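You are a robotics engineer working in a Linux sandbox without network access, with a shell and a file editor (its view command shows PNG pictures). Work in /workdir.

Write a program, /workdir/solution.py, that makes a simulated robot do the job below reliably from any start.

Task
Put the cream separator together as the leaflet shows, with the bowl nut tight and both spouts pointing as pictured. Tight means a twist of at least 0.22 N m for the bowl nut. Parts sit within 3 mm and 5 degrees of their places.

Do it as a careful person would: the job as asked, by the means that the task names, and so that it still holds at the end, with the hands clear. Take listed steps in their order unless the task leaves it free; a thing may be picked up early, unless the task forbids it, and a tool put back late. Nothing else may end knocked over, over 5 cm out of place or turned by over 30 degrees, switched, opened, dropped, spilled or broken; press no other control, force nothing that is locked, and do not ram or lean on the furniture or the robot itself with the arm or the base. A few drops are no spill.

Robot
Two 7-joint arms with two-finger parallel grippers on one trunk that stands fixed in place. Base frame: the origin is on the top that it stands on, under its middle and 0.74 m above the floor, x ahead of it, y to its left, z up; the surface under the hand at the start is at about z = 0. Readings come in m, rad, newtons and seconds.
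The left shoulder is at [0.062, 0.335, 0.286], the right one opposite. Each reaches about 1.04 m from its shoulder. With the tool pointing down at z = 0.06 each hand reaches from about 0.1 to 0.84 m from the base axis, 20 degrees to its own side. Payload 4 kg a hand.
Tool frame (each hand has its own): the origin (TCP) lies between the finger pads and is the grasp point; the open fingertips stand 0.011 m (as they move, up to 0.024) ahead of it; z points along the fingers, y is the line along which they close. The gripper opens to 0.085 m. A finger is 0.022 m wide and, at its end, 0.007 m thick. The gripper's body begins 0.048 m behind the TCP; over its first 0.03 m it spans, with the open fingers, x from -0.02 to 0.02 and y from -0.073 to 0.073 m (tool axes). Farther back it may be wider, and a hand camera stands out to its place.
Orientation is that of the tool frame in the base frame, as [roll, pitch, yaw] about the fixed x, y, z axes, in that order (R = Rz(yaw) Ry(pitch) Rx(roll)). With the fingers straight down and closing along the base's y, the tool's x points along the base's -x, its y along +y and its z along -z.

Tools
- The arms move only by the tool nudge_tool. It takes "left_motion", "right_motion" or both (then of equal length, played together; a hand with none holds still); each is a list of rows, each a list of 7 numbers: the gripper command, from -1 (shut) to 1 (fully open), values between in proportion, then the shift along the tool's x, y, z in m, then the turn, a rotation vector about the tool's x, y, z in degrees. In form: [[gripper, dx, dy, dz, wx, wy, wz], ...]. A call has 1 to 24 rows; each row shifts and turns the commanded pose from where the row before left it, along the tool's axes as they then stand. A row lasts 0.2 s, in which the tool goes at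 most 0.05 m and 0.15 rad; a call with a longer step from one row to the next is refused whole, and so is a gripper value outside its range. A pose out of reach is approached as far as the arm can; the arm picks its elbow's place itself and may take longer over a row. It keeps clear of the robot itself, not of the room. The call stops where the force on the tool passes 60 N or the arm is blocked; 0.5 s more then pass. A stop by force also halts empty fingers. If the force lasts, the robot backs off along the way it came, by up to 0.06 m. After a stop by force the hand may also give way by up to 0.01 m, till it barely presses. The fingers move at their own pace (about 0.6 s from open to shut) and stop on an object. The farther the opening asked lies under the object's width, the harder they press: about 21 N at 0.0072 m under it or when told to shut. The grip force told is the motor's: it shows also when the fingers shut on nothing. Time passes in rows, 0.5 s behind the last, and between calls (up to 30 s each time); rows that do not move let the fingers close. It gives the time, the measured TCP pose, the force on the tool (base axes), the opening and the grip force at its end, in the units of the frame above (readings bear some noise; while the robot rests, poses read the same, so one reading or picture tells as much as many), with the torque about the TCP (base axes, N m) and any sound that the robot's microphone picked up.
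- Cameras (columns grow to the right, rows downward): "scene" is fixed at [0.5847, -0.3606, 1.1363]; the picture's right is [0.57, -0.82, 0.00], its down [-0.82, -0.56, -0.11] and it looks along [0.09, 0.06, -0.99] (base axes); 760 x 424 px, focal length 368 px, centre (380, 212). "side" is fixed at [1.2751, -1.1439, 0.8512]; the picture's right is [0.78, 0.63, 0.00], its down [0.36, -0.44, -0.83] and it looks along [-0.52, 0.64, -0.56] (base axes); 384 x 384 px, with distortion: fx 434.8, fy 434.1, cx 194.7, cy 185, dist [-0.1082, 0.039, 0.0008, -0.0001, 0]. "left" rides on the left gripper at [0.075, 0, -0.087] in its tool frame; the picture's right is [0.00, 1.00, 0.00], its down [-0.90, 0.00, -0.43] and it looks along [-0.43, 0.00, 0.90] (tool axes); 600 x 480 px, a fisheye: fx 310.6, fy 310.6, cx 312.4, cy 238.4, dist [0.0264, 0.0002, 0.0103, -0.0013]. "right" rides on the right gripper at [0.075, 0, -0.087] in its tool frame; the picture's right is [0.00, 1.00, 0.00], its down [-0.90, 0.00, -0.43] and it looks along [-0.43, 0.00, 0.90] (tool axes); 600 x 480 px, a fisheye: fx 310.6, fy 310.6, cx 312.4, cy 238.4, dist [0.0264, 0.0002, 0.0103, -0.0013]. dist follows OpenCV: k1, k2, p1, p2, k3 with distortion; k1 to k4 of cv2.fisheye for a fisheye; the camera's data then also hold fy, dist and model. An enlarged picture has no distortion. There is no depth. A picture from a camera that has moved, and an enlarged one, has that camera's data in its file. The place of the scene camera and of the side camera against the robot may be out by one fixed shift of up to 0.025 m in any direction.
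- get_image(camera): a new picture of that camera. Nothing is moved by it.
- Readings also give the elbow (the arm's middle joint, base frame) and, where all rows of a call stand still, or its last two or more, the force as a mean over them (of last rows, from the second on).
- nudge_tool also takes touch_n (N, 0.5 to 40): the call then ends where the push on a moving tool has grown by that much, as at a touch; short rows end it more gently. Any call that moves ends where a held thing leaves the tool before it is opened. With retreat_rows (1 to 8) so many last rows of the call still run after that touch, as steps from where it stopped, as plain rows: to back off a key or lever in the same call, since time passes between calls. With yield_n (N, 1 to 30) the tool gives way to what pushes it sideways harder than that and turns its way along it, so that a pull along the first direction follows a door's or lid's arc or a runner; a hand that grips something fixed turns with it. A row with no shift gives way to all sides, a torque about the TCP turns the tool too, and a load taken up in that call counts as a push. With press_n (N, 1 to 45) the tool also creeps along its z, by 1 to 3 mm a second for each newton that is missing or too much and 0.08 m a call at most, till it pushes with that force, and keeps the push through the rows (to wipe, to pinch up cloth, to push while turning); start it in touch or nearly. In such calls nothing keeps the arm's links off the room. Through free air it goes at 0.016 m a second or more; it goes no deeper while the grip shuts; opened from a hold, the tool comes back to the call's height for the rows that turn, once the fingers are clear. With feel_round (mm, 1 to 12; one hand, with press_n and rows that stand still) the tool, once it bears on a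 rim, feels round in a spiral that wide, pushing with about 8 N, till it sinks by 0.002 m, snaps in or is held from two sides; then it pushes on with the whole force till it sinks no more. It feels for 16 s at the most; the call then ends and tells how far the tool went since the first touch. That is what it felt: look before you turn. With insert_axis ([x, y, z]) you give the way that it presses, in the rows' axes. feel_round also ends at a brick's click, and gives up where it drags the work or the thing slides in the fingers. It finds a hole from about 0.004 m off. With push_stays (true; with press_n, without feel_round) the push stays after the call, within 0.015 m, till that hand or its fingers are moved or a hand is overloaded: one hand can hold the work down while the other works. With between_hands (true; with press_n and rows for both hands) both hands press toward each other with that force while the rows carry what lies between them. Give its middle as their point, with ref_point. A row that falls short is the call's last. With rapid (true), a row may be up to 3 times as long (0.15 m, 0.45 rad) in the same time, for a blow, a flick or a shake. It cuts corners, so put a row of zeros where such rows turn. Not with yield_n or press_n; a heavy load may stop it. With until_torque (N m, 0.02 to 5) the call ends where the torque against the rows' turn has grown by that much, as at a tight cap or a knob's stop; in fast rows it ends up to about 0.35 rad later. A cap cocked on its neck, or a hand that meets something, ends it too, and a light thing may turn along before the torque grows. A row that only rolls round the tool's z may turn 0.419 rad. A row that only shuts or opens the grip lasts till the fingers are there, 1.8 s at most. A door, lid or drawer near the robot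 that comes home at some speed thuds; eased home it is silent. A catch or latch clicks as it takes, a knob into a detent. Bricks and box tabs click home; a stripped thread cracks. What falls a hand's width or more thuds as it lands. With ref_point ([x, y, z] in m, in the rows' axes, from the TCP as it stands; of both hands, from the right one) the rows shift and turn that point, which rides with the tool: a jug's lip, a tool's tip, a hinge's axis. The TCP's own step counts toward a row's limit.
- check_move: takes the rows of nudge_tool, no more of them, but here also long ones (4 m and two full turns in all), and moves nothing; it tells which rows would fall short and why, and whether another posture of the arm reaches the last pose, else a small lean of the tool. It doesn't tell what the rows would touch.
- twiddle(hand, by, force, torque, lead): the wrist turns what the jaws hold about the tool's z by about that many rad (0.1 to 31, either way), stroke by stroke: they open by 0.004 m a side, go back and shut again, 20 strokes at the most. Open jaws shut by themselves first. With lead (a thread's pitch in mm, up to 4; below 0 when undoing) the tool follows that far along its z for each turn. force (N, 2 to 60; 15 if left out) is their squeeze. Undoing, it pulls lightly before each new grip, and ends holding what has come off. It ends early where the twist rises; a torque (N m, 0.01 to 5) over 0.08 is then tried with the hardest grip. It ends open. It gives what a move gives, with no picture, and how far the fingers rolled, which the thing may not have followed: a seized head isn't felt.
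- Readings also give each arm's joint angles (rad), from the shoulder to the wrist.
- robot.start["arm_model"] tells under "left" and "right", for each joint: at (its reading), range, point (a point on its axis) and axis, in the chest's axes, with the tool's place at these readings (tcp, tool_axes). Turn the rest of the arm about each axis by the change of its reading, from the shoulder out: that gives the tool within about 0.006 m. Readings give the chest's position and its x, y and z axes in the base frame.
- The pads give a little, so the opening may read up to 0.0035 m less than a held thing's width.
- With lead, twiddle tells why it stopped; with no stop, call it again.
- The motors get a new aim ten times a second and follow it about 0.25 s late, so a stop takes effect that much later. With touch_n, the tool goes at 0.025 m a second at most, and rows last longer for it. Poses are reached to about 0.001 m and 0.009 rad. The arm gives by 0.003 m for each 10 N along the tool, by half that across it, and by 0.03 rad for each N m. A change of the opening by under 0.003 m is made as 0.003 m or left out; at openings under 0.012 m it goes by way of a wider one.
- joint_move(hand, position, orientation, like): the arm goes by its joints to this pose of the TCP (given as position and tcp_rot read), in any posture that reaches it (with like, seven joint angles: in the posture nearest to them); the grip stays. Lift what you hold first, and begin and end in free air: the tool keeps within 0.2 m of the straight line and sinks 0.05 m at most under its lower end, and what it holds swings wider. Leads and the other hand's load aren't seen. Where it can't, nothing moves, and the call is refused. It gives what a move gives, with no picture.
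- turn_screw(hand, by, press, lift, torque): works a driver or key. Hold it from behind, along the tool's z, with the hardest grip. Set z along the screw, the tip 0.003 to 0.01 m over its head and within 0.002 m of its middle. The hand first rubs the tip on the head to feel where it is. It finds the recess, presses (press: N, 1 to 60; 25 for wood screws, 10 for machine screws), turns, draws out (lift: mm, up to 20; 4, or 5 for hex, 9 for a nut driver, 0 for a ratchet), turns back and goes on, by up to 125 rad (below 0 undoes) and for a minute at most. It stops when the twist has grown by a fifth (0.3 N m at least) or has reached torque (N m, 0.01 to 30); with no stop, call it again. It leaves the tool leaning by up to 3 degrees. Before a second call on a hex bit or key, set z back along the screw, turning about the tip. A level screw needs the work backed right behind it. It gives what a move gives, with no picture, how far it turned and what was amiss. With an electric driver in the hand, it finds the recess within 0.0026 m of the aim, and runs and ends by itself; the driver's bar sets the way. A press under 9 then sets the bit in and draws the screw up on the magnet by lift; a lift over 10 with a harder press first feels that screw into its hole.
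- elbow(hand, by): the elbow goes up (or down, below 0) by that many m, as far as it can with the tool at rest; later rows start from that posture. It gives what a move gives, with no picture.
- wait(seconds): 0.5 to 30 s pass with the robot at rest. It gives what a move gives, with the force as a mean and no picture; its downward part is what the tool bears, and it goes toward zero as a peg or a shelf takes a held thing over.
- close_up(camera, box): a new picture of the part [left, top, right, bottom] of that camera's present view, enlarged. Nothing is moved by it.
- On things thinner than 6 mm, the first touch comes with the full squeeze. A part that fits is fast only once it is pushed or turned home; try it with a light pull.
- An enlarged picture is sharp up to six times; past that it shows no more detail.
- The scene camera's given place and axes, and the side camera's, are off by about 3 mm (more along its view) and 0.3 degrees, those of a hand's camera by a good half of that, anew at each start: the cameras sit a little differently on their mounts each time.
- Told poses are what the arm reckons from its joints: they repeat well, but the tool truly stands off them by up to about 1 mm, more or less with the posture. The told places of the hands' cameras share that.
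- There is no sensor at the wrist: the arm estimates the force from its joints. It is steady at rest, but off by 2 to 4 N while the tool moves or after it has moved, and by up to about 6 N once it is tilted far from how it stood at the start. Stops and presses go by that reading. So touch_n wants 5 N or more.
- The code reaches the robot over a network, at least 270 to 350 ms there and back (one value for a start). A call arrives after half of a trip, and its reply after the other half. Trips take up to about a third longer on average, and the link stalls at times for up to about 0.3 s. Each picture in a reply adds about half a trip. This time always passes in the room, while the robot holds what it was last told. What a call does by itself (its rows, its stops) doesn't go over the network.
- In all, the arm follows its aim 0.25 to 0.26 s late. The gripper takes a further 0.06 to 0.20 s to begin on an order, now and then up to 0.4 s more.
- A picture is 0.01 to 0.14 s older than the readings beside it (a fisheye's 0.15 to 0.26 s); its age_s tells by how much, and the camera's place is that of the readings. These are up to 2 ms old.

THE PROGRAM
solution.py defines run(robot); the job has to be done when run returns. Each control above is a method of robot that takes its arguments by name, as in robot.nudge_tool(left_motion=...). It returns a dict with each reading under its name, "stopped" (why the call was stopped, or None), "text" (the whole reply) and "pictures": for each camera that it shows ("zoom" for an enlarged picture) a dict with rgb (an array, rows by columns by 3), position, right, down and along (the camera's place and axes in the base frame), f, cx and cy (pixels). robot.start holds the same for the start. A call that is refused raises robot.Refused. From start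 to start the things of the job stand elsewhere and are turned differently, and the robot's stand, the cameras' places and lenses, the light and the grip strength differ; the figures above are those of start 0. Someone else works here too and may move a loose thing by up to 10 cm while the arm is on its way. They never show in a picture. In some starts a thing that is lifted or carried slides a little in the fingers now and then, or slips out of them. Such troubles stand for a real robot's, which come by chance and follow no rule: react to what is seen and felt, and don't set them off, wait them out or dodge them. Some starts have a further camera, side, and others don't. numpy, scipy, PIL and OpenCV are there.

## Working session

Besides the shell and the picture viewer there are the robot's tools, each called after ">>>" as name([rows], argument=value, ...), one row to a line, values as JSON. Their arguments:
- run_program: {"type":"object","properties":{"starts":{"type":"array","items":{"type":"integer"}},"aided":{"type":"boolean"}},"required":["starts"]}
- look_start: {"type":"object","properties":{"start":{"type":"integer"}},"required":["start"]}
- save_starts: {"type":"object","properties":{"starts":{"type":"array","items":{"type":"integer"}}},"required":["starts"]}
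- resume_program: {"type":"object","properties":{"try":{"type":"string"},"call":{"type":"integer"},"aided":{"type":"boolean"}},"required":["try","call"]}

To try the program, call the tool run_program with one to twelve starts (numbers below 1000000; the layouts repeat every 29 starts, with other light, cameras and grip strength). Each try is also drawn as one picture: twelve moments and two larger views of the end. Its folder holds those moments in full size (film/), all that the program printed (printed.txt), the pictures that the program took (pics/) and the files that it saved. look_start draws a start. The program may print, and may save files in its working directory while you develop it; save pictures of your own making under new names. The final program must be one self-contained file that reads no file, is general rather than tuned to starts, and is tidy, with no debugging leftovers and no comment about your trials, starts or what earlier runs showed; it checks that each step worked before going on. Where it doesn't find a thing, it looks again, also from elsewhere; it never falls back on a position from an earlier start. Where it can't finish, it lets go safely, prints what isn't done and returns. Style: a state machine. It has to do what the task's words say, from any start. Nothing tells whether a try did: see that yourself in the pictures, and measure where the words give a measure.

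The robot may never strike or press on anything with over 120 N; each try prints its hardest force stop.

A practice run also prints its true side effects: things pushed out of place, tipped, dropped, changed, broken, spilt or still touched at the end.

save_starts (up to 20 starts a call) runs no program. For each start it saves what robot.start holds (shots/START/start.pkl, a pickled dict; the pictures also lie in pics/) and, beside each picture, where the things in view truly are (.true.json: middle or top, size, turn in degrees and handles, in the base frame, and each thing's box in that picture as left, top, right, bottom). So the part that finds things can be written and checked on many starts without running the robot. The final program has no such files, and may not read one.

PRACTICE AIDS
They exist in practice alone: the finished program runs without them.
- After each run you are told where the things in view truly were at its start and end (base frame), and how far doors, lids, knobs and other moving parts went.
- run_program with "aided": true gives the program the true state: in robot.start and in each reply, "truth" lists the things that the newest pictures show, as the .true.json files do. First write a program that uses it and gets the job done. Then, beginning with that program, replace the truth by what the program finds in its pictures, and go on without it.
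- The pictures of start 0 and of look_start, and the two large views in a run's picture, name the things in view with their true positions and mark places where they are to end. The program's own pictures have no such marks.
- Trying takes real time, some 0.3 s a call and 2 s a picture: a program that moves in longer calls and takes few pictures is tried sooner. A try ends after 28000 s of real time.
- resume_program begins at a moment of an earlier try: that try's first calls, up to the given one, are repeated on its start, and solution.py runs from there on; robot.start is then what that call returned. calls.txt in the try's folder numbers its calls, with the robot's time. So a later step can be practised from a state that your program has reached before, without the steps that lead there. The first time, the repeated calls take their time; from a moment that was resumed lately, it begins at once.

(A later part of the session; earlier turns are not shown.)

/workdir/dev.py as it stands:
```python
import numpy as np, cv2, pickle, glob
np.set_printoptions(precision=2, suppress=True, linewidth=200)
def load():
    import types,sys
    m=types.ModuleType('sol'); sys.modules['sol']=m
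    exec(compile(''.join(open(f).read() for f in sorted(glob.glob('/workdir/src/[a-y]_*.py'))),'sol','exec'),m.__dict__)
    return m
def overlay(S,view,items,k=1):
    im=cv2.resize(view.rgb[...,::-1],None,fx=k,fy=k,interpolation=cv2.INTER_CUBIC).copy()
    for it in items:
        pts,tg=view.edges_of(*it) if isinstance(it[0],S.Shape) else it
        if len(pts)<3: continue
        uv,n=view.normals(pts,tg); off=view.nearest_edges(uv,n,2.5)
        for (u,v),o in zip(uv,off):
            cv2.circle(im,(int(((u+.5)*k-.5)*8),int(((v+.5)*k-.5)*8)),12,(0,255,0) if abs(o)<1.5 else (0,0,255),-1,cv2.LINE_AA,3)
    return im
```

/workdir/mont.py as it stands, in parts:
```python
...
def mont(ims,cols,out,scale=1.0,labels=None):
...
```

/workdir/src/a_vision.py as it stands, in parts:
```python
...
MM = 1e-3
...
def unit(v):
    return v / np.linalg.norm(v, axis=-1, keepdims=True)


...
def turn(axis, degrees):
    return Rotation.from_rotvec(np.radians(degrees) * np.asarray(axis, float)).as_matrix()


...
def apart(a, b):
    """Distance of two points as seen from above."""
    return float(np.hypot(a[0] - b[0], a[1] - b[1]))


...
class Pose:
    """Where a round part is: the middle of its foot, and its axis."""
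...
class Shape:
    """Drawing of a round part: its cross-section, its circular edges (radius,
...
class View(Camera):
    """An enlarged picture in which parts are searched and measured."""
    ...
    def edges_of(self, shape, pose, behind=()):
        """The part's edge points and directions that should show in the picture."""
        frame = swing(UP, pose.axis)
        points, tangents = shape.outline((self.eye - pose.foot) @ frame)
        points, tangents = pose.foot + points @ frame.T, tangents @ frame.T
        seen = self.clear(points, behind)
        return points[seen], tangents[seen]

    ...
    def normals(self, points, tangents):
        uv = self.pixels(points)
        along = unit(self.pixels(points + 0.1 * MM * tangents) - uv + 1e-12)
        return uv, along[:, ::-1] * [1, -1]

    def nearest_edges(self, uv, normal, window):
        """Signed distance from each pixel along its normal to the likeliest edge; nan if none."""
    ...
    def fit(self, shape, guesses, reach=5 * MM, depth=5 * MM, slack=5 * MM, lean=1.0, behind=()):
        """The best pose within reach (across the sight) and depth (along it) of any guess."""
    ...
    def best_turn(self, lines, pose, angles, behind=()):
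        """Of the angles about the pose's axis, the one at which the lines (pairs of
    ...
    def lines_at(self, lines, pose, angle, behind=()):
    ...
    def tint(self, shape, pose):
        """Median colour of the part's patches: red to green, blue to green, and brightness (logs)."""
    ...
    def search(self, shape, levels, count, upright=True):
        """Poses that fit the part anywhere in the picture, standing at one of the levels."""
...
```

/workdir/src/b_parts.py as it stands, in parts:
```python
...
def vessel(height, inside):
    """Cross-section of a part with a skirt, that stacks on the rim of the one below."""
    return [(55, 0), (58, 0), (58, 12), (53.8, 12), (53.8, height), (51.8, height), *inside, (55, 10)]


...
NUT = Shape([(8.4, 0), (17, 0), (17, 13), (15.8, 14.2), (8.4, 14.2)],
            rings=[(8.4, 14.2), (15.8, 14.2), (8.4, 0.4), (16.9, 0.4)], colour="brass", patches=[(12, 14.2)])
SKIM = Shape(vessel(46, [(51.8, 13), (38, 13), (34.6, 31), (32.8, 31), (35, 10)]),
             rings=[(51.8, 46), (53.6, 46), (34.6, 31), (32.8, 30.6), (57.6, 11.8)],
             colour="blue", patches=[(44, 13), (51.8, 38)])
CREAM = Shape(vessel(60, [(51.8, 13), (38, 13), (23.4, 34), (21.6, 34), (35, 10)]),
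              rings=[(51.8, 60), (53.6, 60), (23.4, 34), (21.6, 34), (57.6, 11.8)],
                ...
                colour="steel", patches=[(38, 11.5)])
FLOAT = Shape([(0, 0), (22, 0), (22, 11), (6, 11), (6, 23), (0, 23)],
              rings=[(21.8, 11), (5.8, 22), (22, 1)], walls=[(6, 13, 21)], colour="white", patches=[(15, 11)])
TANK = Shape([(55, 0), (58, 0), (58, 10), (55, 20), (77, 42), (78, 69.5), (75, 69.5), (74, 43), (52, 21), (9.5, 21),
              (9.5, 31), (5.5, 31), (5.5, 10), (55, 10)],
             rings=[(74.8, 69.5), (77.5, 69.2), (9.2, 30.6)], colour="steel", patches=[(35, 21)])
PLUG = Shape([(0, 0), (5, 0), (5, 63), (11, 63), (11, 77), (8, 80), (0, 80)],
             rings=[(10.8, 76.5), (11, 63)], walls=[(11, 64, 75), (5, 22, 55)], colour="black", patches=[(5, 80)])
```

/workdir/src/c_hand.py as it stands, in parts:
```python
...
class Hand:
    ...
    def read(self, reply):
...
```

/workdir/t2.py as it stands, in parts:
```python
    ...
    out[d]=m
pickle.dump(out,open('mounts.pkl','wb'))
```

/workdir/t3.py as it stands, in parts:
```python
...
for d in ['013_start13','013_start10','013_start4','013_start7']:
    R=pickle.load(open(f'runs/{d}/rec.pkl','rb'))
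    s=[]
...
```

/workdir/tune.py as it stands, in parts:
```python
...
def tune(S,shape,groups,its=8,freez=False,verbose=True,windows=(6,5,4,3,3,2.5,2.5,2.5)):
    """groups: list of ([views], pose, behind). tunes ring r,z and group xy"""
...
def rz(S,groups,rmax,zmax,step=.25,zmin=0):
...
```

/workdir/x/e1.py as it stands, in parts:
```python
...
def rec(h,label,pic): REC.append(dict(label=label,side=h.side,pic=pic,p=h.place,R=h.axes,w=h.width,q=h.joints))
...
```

View /workdir/v/a.png

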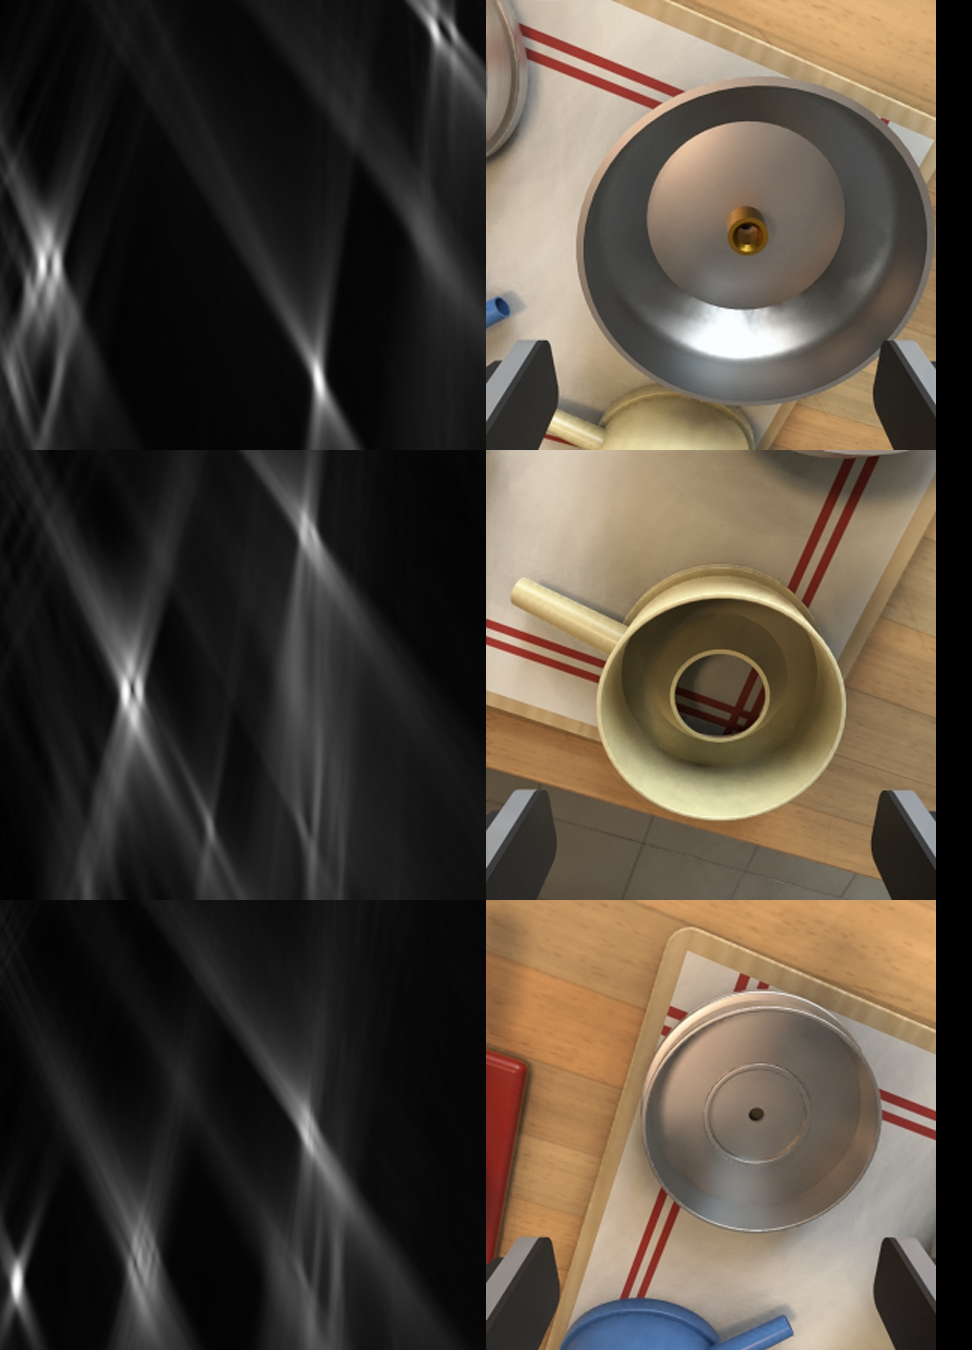

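```bash
cd /workdir && python3 - <<'EOF'
import re
s=open('src/b_parts.py').read()
a=s.index('CREAM = Shape'); b=s.index('FLOAT = Shape')
s=s[:a]+'''CREAM = Shape(vessel(60, [(51.6, 12), (36, 12), (24, 34.8), (21.8, 34.8), (34, 10)]),
              rings=[(51.6, 60.2), (53.4, 60.2), (24, 34.8), (21.8, 34.6), (57.6, 2)],
              colour="cream", patches=[(44, 12), (51.6, 50)])
CHAMBER = Shape(vessel(36, [(51.8, 11.5), (26, 11.5), (26, 15.3), (24, 15.3), (24, 11.5), (3.7, 11.5), (3.7, 10)]),
                rings=[(52, 35.5), (53.4, 36), (3.7, 11), (24.1, 15.2), (25.8, 15.1), (57, 13.9)],
                colour="steel", patches=[(38, 11.5)])
'''+s[b:]
a=s.index('TANK = Shape'); b=s.index('PLUG = Shape')
s=s[:a]+'''TANK = Shape([(55, 0), (58, 0), (58, 12), (76.5, 35), (76.5, 69.6), (73.5, 69.6), (73.5, 36), (54, 11.5), (10.2, 11.5),
              (10.2, 31), (8, 31), (6, 25), (6, 10), (55, 10)],
             rings=[(73.5, 69.6), (76.5, 69.6), (54, 11.5), (10.2, 31), (8, 31)], colour="steel", patches=[(35, 11.5)])
'''+s[b:]
open('src/b_parts.py','w').write(s)
EOF
cat > t4.py <<'EOF'
from tune import *; from mont import mont
S=load()
R,xy=pickle.load(open('geo3.pkl','rb')); xy['tank']=np.array([.4467,.1573])
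N=dict(stand=(S.STAND,0),gasket=(S.GASKET,22),float=(S.FLOAT,10),disc=(S.DISC,23),copper=(S.COPPER,23),nut=(S.NUT,10),bottom=(S.BOTTOM,10),dist=(S.DISTRIBUTOR,10),hood=(S.HOOD,10),plug=(S.PLUG,10),blue=(S.SKIM,10),tank=(S.TANK,10))
ims=[]
for n,(sh,z) in N.items():
    vs=[S.View(r['adj'],np.zeros(6)) for r in R if r['label']==n][:5]
    g=[(vs,S.Pose(np.array([*xy[n],z*1e-3])),())]
    print(n,end=' '); r,f=tune(S,sh,g)
    if n in('plug','float','nut','blue'):
        g=[(vs,S.Pose(f[0]),())]; ims.append(rz(S,g,30 if n!='blue' else 60,85 if n=='plug' else 50))
    if n=='plug': print(f); ims+= [v.rgb[::2,::2,::-1] for v in vs[:4]]
mont(ims,4,'v/a.png',1.3)
EOF
python3 t4.py
```

```text
stand rings=[(53.6, 80.8), (48.8, 80.9), (11.7, 74.8)] [0.9  0.77 0.83] [430 405 200]
gasket rings=[(30.3, 3.0), (25.9, 3.0), (25.8, -0.5), (30.3, -0.3)] [0.88 0.72 0.91 1.  ] [305 280 199 128]
float rings=[(21.7, 10.4), (5.9, 21.4), (21.9, 2.5)] [0.8  0.54 0.98] [255 115 121]
[(21.8, 10.5, 0.54), (22.0, 2.8, 0.35), (6.0, 21.0, 0.2), (6.0, 12.5, 0.18), (23.0, 0.5, 0.14), (23.8, 1.8, 0.13)]
disc rings=[(24.4, 1.2), (14.4, 11.5), (11.3, 11.5)] [0.95 0.95 0.96] [204 172 160]
copper rings=[(24.4, 1.5), (14.4, 24.1), (11.3, 24.2)] [0.96 0.94 0.97] [236 215 200]
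nut rings=[(8.4, 13.6), (15.9, 13.5), (8.4, -0.3), (16.9, 0.6)] [0.96 0.86 0.81 0.57] [185 225  89 101]
[(8.5, 13.5, 0.59), (16.0, 13.5, 0.51), (8.2, 0.0, 0.28), (17.0, 11.8, 0.21), (16.2, 0.0, 0.18), (17.0, 0.0, 0.18), (16.8, 6.0, 0.17), (8.0, 19.8, 0.15)]
bottom rings=[(30.5, 7.1), (23.6, 14.8), (25.0, 13.3), (6.5, 86.3), (30.7, 0.4)] [0.84 0.92 0.89 0.89 0.77] [273 239 248 175 105]
dist rings=[(23.3, 1.6), (13.9, 11.7), (8.5, 43.9), (9.6, 43.9)] [0.9  0.82 0.99 0.88] [231 159 185 190]
hood rings=[(8.7, 56.6), (17.8, 56.7), (29.8, 33.1), (29.8, -0.0)] [0.97 0.76 0.71 0.88] [185 235 250 105]
plug rings=[(10.8, 75.5), (10.7, 62.2)] [0.71 0.8 ] [140  92]
[(10.8, 75.8, 0.5), (10.8, 62.2, 0.34), (6.0, 15.2, 0.32), (7.5, 79.5, 0.24), (5.0, 14.2, 0.22), (12.0, 15.0, 0.21), (12.0, 0.5, 0.18), (7.8, 56.2, 0.14), (12.0, 8.5, 0.13), (10.0, 10.8, 0.12)]
[array([ 0.47, -0.63,  0.01])]
blue rings=[(51.7, 44.6), (53.7, 44.6), (34.7, 28.9), (33.7, 30.3), (56.5, 9.4)] [0.88 0.71 0.94 0.44 0.  ] [335 237 163 306   0]
[(34.8, 29.0, 0.66), (51.8, 44.5, 0.6), (32.8, 28.8, 0.44), (57.5, 10.5, 0.25), (34.8, 7.2, 0.22), (58.2, 0.0, 0.22), (54.0, 11.5, 0.21), (26.0, 0.0, 0.19), (53.5, 7.0, 0.19), (21.8, 8.0, 0.18), (16.5, 0.5, 0.18), (39.8, 24.0, 0.17), (52.2, 9.0, 0.17), (19.0, 3.8, 0.17)]
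tank rings=[(75.1, 68.3), (75.1, 68.3), (54.4, 8.9), (9.2, 29.0), (9.0, 28.9)] [0.52 0.52 0.   0.   1.  ] [440 443   0   0   6]
```

View /workdir/v/a.png

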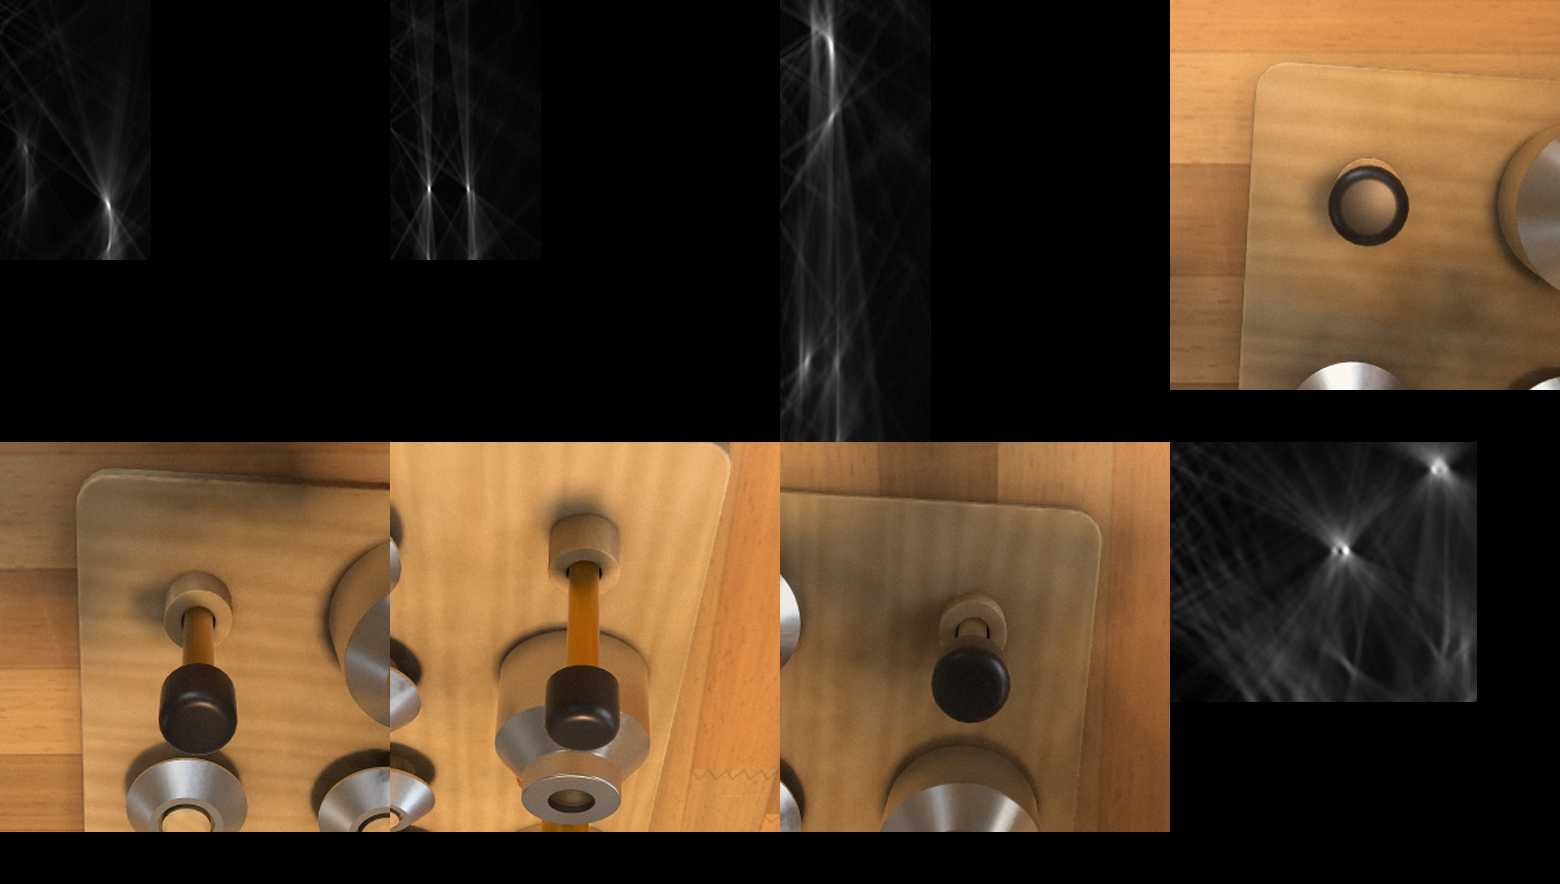

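```bash
cd /workdir && python3 - <<'EOF'
s=open('src/b_parts.py').read()
s=s.replace("rings=[(51.8, 46), (53.6, 46), (34.6, 31), (32.8, 30.6), (57.6, 11.8)]","rings=[(51.7, 46), (53.6, 46), (34.7, 30.3), (32.8, 30.2), (57.5, 11.9)]")
s=s.replace("(34.6, 31), (32.8, 31), (35, 10)","(34.7, 30.3), (32.8, 30.3), (35, 10)")
s=s.replace("rings=[(10.8, 76.5), (11, 63)]","rings=[(10.8, 76.2), (10.7, 62.8)]")
s=s.replace("rings=[(21.8, 11), (5.8, 22), (22, 1)]","rings=[(21.7, 11), (5.9, 22), (21.9, 3)]")
s=s.replace("rings=[(8.4, 14.2), (15.8, 14.2), (8.4, 0.4), (16.9, 0.4)]","rings=[(8.45, 14.1), (15.9, 14.1), (8.4, 0.3), (16.9, 1.2)]")
open('src/b_parts.py','w').write(s)
EOF
cat > t5.py <<'EOF'
from dev import *; from mont import mont; import time, json, sys
S=load()
M=pickle.load(open('mounts.pkl','rb'))
N=dict(stand=(S.STAND,[0]),gasket=(S.GASKET,[0,10,22]),float=(S.FLOAT,[0,10]),disc=(S.DISC,[0,10,23]),copper=(S.COPPER,[0,10,23]),nut=(S.NUT,[0,10]),bottom=(S.BOTTOM,[0,10]),dist=(S.DISTRIBUTOR,[0,10]),hood=(S.HOOD,[0,10]),plug=(S.PLUG,[0,10]),blue=(S.SKIM,[0,10]),cream=(S.CREAM,[0,10]),chamber=(S.CHAMBER,[0,10]),tank=(S.TANK,[0,10]))
for d in sys.argv[1:]:
    R=[r for r in pickle.load(open(f'runs/{d}/rec.pkl','rb')) if r['label']=='survey']
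    t=time.time(); vs=[S.View(r['pic'],M[d] if r['side']=='right' else np.zeros(6)) for r in R]
    for n,(sh,lv) in N.items():
        c=[]
        for v in vs:
            for p in v.search(sh,np.array(lv)*1e-3,8 if n=='disc' else 3):
                if p.support>.4: c.append((p,v.tint(sh,p),len(v.edges_of(sh,p)[0])))
        c.sort(key=lambda x:-x[0].support); o=[]
        for x in c:
            if all(S.apart(x[0].foot,y[0].foot)>.01 for y in o): o.append(x)
        print(n,' | '.join('%s s%.2f n%d %s'%((p.foot*1e3).round().astype(int),p.support,k,None if ti is None else ti.round(1)) for p,ti,k in o[:9 if n=='disc' else 3]))
    print(time.time()-t)
EOF
python3 t5.py 012_start1 013_start13
```

```text
stand [ 542 -189    1] s0.76 n207 [ 0.7 -0.3  4.4] | [632 -16   0] s0.63 n65 [-0.1  0.2  4.9] | [451 -30   0] s0.57 n69 [ 0.1 -0.1  5.4]
gasket [ 652 -334   22] s0.83 n190 [ 0.1 -0.1  3.8] | [ 477 -400   11] s0.62 n206 [ 0.  -0.1  5.5] | [ 563 -404    0] s0.59 n208 [ 0.3 -0.5  4.6]
float [ 648 -411   10] s0.78 n122 [ 0.1 -0.1  5.1] | [627 193  10] s0.47 n58 [ 0.2 -0.3  4.7] | [630 205  10] s0.42 n99 [ 0.3 -0.3  4.1]
disc [ 559 -484   23] s0.99 n137 [ 0.3 -0.3  4.7] | [ 643 -489   23] s0.99 n137 [ 0.2 -0.2  4.8] | [ 634 -644   23] s0.96 n137 [ 0.2 -0.2  4.7] | [ 639 -566   23] s0.95 n137 [ 0.2 -0.2  4.8] | [ 554 -561   23] s0.93 n137 [ 0.2 -0.2  4.7] | [ 549 -639   23] s0.93 n137 [ 0.2 -0.2  4.6] | [ 471 -479   -1] s0.74 n137 [ 0.5 -1.6  4.3] | [ 563 -406   23] s0.68 n137 [ 0.8 -0.8  4. ] | [437 -22  10] s0.45 n131 [ 0.1 -0.1  4.5]
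copper [ 563 -406   23] s0.99 n137 [ 0.8 -0.8  3.9] | [ 558 -484   10] s0.78 n137 [ 0.3 -0.3  4.6] | [ 643 -489   10] s0.73 n131 [ 0.1 -0.1  4.9]
nut [ 568 -328   10] s0.79 n124 [ 0.1 -0.5  5.4] | [ 564 -402    0] s0.70 n128 [ 0.6 -0.8  4.3] | [ 558 -486   10] s0.50 n128 [ 0.1 -0.1  5.4]
bottom [ 478 -401   10] s0.80 n255 [ 0.  -0.   5.5] | [ 654 -333   10] s0.50 n157 [ 0.3 -0.4  5.1] | [628 204  10] s0.43 n147 [ 0.3 -0.2  3.8]
dist [ 474 -478   10] s0.98 n178 [ 0.6 -1.6  4.3] | [ 550 -640    0] s0.45 n191 [ 0.2 -0.2  4.6] | [ 558 -483   10] s0.45 n187 [ 0.3 -0.3  4.6]
hood [ 469 -556   10] s0.81 n191 [ 0.2 -0.2  4.8] | [ 651 -336   -1] s0.42 n192 [ 0.2 -0.3  4.7]
plug [ 465 -634   10] s0.83 n75 [ 0.2 -0.3  4.4] | [ 542 -190   11] s0.78 n68 [ 0.1 -0.2  5.3] | [ 563 -407    0] s0.66 n68 [ 0.3 -0.5  4.4]
blue [638 -14   9] s0.71 n346 [-0.2  0.2  4.2] | [620 192   0] s0.44 n199 [ 0.2 -0.5  4.9] | [443 -29   0] s0.42 n233 [ 0.1 -0.1  4.5]
cream [624 192  10] s0.82 n294 [ 0.2 -0.4  5. ] | [448 -35  -1] s0.50 n232 [ 0.1 -0.1  4.5]
chamber [442 -29  10] s0.65 n269 [ 0.1 -0.1  4.7] | [629 206  10] s0.51 n155 [ 0.1 -0.5  3.8] | [628 192   0] s0.45 n190 [ 0.2 -0.5  4.6]
tank [447 158  10] s1.00 n128 [ 0.  -0.1  5.6]
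28.097214221954346
stand [ 541 -190   -2] s0.79 n164 [ 0.8 -0.2  4.2] | [637 193   0] s0.66 n61 [ 0.1 -0.2  5.2] | [631 -14   0] s0.54 n76 [0.  0.  4.5]
gasket [ 671 -334   22] s0.84 n113 [ 0.1 -0.1  4. ] | [ 500 -409   11] s0.67 n206 [ 0.2 -0.2  5.3] | [ 587 -408    0] s0.58 n207 [ 0.3 -0.4  4.3]
float [ 670 -412   10] s0.76 n123 [ 0.1 -0.2  5.1] | [649 206  10] s0.44 n95 [ 0.3 -0.3  3.9] | [ 669 -491   10] s0.41 n124 [ 0.1 -0.2  4.8]
disc [ 497 -488    0] s1.00 n58 [ 0.4 -1.4  4.3] | [ 584 -488   23] s0.97 n137 [ 0.2 -0.2  4.6] | [ 669 -490   23] s0.95 n137 [ 0.1 -0.2  4.7] | [ 668 -567   23] s0.94 n137 [ 0.2 -0.2  4.5] | [ 582 -644   23] s0.93 n137 [ 0.2 -0.2  4.6] | [ 584 -566   23] s0.91 n137 [ 0.2 -0.2  4.5] | [ 667 -645   23] s0.88 n137 [ 0.1 -0.2  4.6] | [ 586 -410   23] s0.66 n137 [ 0.8 -0.8  3.8] | [ 499 -408   10] s0.41 n71 [0.  0.  5.6]
copper [ 585 -410   23] s0.91 n137 [ 0.8 -0.8  3.8] | [ 584 -489   10] s0.74 n137 [ 0.2 -0.2  4.6] | [ 582 -644   11] s0.71 n137 [ 0.2 -0.2  4.6]
nut [ 586 -332   10] s0.74 n110 [ 0.4 -1.3  4.9] | [ 588 -407    0] s0.65 n127 [ 0.7 -0.7  3.9] | [457 177   0] s0.45 n125 [ 0.2 -0.2  4.9]
bottom [ 500 -409   10] s0.84 n266 [ 0.  -0.1  5.6] | [436  -2   0] s0.43 n129 [ 0.1 -0.1  4.6] | [ 674 -335    0] s0.42 n149 [ 0.3 -0.4  5.1]
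dist [ 499 -487   10] s0.98 n179 [ 0.5 -1.5  4.2] | [ 581 -644    0] s0.49 n191 [ 0.2 -0.2  4.5] | [ 583 -487   10] s0.42 n183 [ 0.2 -0.2  4.6]
hood [ 498 -564   10] s0.86 n101 [ 0.2 -0.2  4.7] | [ 670 -336    0] s0.41 n192 [ 0.3 -0.4  4.5]
plug [ 497 -642   10] s0.80 n70 [ 0.2 -0.2  4.2] | [ 542 -191   11] s0.65 n68 [ 0.2 -0.2  5.3] | [ 506 -480    0] s0.59 n70 [ 0.3 -0.7  4.3]
blue [637 -12   8] s0.66 n345 [-0.3  0.3  3.9] | [638 193  10] s0.49 n154 [ 0.1 -0.3  5.1] | [439  -8  -2] s0.47 n346 [ 0.1 -0.1  5. ]
cream [642 193   9] s0.77 n300 [ 0.2 -0.4  4.7] | [446  -9   1] s0.51 n297 [ 0.1 -0.1  5. ]
chamber [440  -8  10] s0.67 n362 [ 0.1 -0.1  5.1] | [647 194   0] s0.50 n127 [ 0.2 -0.5  4.2] | [649 206  10] s0.45 n220 [ 0.2 -0.5  4.4]
tank [463 177   9] s0.98 n382 [ 0.1 -0.1  5.1]
25.69742441177368
```

```bash
cd /workdir && cat > t6.py <<'EOF'
from dev import *; from mont import mont
from scipy.optimize import minimize
S=load(); MM=1e-3
M=pickle.load(open('mounts.pkl','rb')); ML=pickle.load(open('mountsL.pkl','rb'))
def merit(v,lines,pose,a,behind=(),w=2.5):
    p,t=v.lines_at(lines,pose,a,behind)
    if len(p)<5: return 0
    o=v.nearest_edges(*v.normals(p,t),4.); return np.nansum(np.exp(-(o/w)**2))/(len(p)+10)
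def square(h,z,cut=.8):
    l=np.array([[h,-h*cut,z],[h,h*cut,z]])*MM
    return np.array([l@S.turn(S.UP,a).T for a in (0,90,180,270)])
def plate(f,b,w,z): return np.array([[[f,-w+6,z],[f,w-6,z]],[[f-6,w,z],[-b+6,w,z]],[[f-6,-w,z],[-b+6,-w,z]],[[-b,-w+6,z],[-b,-45,z]],[[-b,w-6,z],[-b,45,z]]])*MM
def tube(z0,z1,rad):
    def f(eye):
        ax=np.array([[62,0,z0],[104,0,z1]])*MM; side=S.unit(np.cross(ax[1]-ax[0],eye-ax[0]))*rad*MM
        return np.array([ax+side,ax-side])
    return f
ims=[];PL=[];CR=[]
for d in ['012_start1','013_start13','013_start10','013_start4','013_start7']:
    R=pickle.load(open(f'runs/{d}/rec.pkl','rb'))
    vs=[S.View(r['pic'],M[d]) for r in R if r['label']=='calib' and r['side']=='right']
    st=S.Pose(np.mean([v.fit(S.STAND,[S.Pose(np.array([.541,-.19,0]))],reach=.015,lean=.3).foot for v in vs],0))
    v=S.View([r for r in R if r['label']=='spindle'][0]['pic'],M[d])
    p=v.fit(S.STAND,[st],reach=.001,depth=0,slack=.0002,lean=.1)
    best=max(((merit(v,square(h,z),st,a,w=3),h,z,a) for h in (4,4.2,4.4,4.6) for z in (95,95.5,96,96.5,97) for a in np.arange(-6,6,1.)))
    print(d,'spindle',best, [v_.best_turn(square(4.3,96),st,np.arange(-45,45,1.)) for v_ in vs[:4]])
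    ims.append(overlay(S,v,[v.lines_at(square(best[1],best[2]),st,best[3])]))
    sv=[S.View(r['pic'],M[d]) for r in R if r['label']=='survey'][4]
    PL.append((vs+[sv],st,{'013_start4':1}.get(d,0)))
    if d in ML:
        cv=[S.View(r['pic'],ML[d]) for r in R if r['label']=='cream']
        c=S.Pose(np.mean([v.fit(S.CREAM,[S.Pose(np.array([.635,.19,.01]))],reach=.04,lean=.3).foot for v in cv],0)); 
        CR.append((cv,c,{'013_start13':-96,'013_start10':-96,'013_start4':-95,'013_start7':-91}[d]))
def opt(f,x0,steps):
    x=list(x0)
    for it in range(3):
        for i,s in enumerate(steps):
            c=[(f(x[:i]+[x[i]+k*s/(it+1)]+x[i+1:]),x[i]+k*s/(it+1)) for k in range(-4,5)]; x[i]=max(c)[1]
    return np.round(x,1),f(x)
print(opt(lambda x:np.mean([merit(v,plate(*x),st,a,[(S.STAND,st)]) for vs,st,a in PL for v in vs]),[62,85,68,12],[1,1,1,2]))
best=max((np.mean([merit(v,tube(z0,z1,6.8),c,a,[(S.CREAM,c)],4) for vs,c,a in CR[:2] for v in vs]),z0,z1) for z0 in range(10,36,2) for z1 in range(6,36,2)); print(best)
x,_=opt(lambda x:np.mean([merit(v,tube(*x),c,a,[(S.CREAM,c)]) for vs,c,a in CR for v in vs]),[best[1],best[2],6.8],[.5,.5,.2]);print(x,_)
for vs,c,a in CR: print(a,[v.best_turn(tube(*x),c,np.arange(-180,180,1.),[(S.CREAM,c)]) for v in vs])
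R,xy=pickle.load(open('geo3.pkl','rb')); c=S.Pose(np.array([*xy['blue'],.0086])); vs=[S.View(r['adj'],np.zeros(6)) for r in R if r['label']=='blue']
print([v.best_turn(tube(*x),c,np.arange(-180,180,1.),[(S.SKIM,c)]) for v in vs])
ims.append(overlay(S,vs[0],[vs[0].lines_at(tube(*x),c,143)]))
for vs,st,a in PL[:2]: ims.append(overlay(S,vs[-1],[vs[-1].lines_at(plate(62,85,68,12),st,a)]))
mont(ims,4,'v/a.png',.7)
EOF
python3 t6.py
```

```text
012_start1 spindle (np.float64(0.44612749599474727), 4, 95, np.float64(-1.0)) [(5.0, 0.437495305361151), (-7.0, 0.43086285781134626), (-8.0, 0.5056621493301163), (1.0, 0.6012736737750513)]
013_start13 spindle (np.float64(0.38158970034295964), 4.2, 95, np.float64(-2.0)) [(1.0, 0.4828986309178762), (0.0, 0.4921738084446574), (-4.0, 0.48894447518296447), (4.0, 0.5974556757509226)]
013_start10 spindle (np.float64(0.5327358772953212), 4.2, 95, np.float64(1.0)) [(-5.0, 0.48837866562903265), (-10.0, 0.44921185535614405), (-7.0, 0.47682094758294263), (4.0, 0.6281887178199433)]
013_start4 spindle (np.float64(0.3673165615505015), 4.4, 95, np.float64(0.0)) [(7.0, 0.549623177377939), (-9.0, 0.4647968713670247), (4.0, 0.5041544541407411), (4.0, 0.5396124165631285)]
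013_start7 spindle (np.float64(0.3976868341333014), 4, 95, np.float64(5.0)) [(8.0, 0.5175666689446886), (-9.0, 0.42838610658240467), (-7.0, 0.4621938205103403), (-5.0, 0.45382586198128483)]
(array([60.2, 82. , 66. , 12.7]), np.float64(0.5026654880754216))
(np.float64(0.5573179855851694), 14, 18)
[14.8 16.2  7.1] 0.4777380816286694
-96 [(-98.0, 0.48029234414775573), (-96.0, 0.5083940579173897), (-96.0, 0.4648537301589665)]
-96 [(-96.0, 0.6081914265309666), (-97.0, 0.5252949260281897), (-96.0, 0.3303727879893086)]
-95 [(-95.0, 0.49892589891896566), (-95.0, 0.5132307066757248), (-95.0, 0.37487470623526514)]
-91 [(-91.0, 0.5587634797531779), (-91.0, 0.5854133291265066), (-91.0, 0.496709772440272)]
[(141.0, 0.4573527106511048), (147.0, 0.43712673530667334), (143.0, 0.41886576991617874), (143.0, 0.4551991330404128), (143.0, 0.536786828483106)]
```

View /workdir/v/a.png

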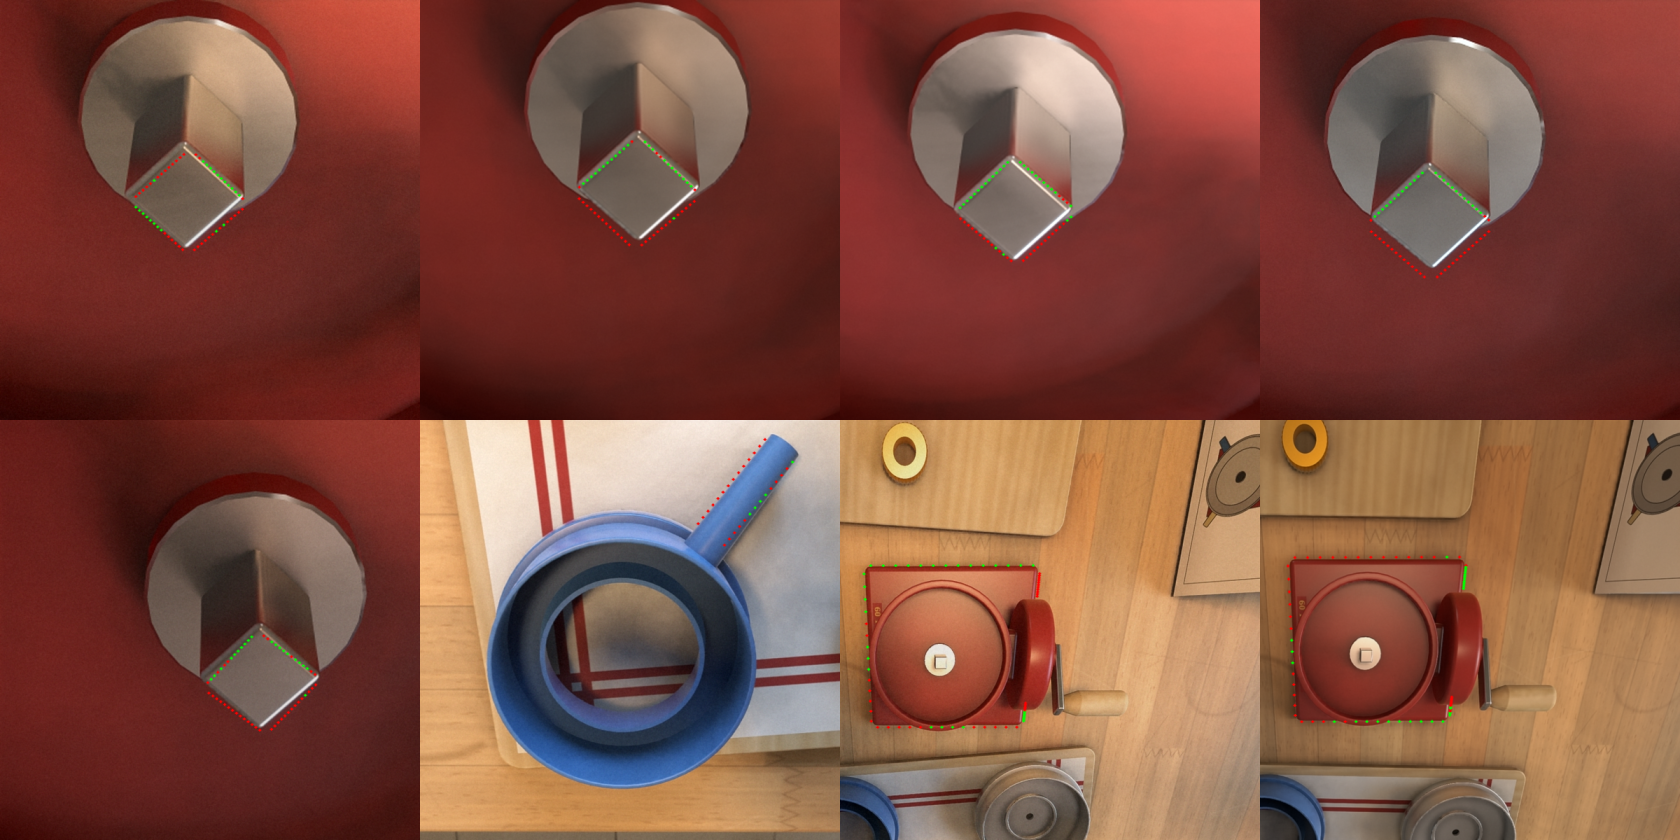

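```bash
cd /workdir && cat > t7.py <<'EOF'
exec(open('t6.py').read().split("print(opt(lambda x:np.mean([merit(v,plate")[0].replace("print(d,'spindle'","(d,'spindle'").replace("for h in (4,4.2,4.4,4.6) for z in (95,95.5,96,96.5,97)","for h in (4,) for z in (95,)"))
R,xy=pickle.load(open('geo3.pkl','rb'))
for name,sh,a0 in(('blue',S.SKIM,143),('cream',S.CREAM,-90)):
    vs=[S.View(r['adj'],np.zeros(6)) for r in R if r['label']==name]
    P=[v.fit(sh,[S.Pose(np.array([*xy[name],.009]))],lean=.3) for v in vs]; print([(p.foot*1e3,round(p.support,2)) for p in P])
    c=S.Pose(np.mean([p.foot for p in P],0))
    best=max((np.mean([merit(v,tube(z0,z1,7),c,a,(),4) for v in vs]),z0,z1,a) for z0 in range(12,30,2) for z1 in range(8,26,2) for a in np.arange(a0-1,a0+1.5,.5)); print(best)
    x,m=opt(lambda x:np.mean([merit(v,tube(*x[:3]),c,x[3]) for v in vs]),[best[1],best[2],7,best[3]],[.5,.5,.2,.2]);print(name,x,m)
    print([v.best_turn(tube(*x[:3]),c,np.arange(-180,180,.5),[(sh,c)]) for v in vs])
ims=[]
for z in (0,6,12,13,14,16):
  print(z,opt(lambda x:np.mean([merit(v,plate(*x,z),st,a,[(S.STAND,st)]) for vs,st,a in PL for v in vs]),[60,82,66],[.6,.6,.6]))
for vs,st,a in PL: print(a,[v.best_turn(plate(60.2,82,66,12.7),st,np.arange(-180,180,.5),[(S.STAND,st)]) for v in vs[-1:]+vs[3:5]])
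EOF
python3 t7.py
```

```text
[(array([637.06, -14.02,   8.57]), 0.77), (array([636.56, -13.97,   8.78]), 0.8), (array([637.09, -14.02,   8.61]), 0.84), (array([637.18, -14.23,   8.67]), 0.76), (array([637.05, -14.08,   8.72]), 0.61)]
(np.float64(0.6258510619514338), 22, 14, np.float64(142.5))
blue [ 20.5  14.5   7.4 142.6] 0.6226836232590607
[(142.5, 0.6012919693410892), (142.5, 0.654612545424499), (142.5, 0.6641980754600411), (142.5, 0.5532098308476479), (142.5, 0.6090508214375094)]
[(array([621.98, 191.21,   9.34]), 0.92), (array([620.56, 191.58,   9.19]), 0.75), (array([620.93, 192.32,   9.08]), 0.96), (array([621.56, 192.68,   9.28]), 0.87), (array([620.7 , 192.66,   9.41]), 0.95)]
(np.float64(0.5818749282092297), 16, 12, np.float64(-89.5))
cream [ 15.6  12.2   6.9 -89.6] 0.5152459841223688
[(-89.5, 0.5296926693398927), (-89.5, 0.4938364855254496), (-90.0, 0.5808350514260046), (-86.5, 0.604747811590103), (-89.5, 0.5812918399518124)]
0 (array([63. , 84.4, 68.4]), np.float64(0.3575095774620758))
6 (array([61.7, 84. , 67.8]), np.float64(0.5337746225430708))
12 (array([60.3, 82.1, 66. ]), np.float64(0.5042899278094816))
13 (array([60.2, 81.7, 66. ]), np.float64(0.5038936454315596))
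14 (array([60.1, 81.4, 65.7]), np.float64(0.4961626829256419))
16 (array([57.6, 80.8, 65.1]), np.float64(0.4651925717801789))
0 [(0.0, 0.6333963797531538), (1.5, 0.6083187028425683), (0.0, 0.522870487707911)]
0 [(0.5, 0.6507953515715806), (1.5, 0.5926864432147092), (-0.5, 0.5634448214528747)]
0 [(0.0, 0.6007162383400153), (1.0, 0.5891885216446902), (0.0, 0.6364481694370892)]
1 [(0.0, 0.626864965567587), (1.5, 0.5903061674296651), (0.5, 0.6480540680906514)]
0 [(0.5, 0.6384346409422673), (1.0, 0.5656902984405209), (0.0, 0.5199413991326328)]
```

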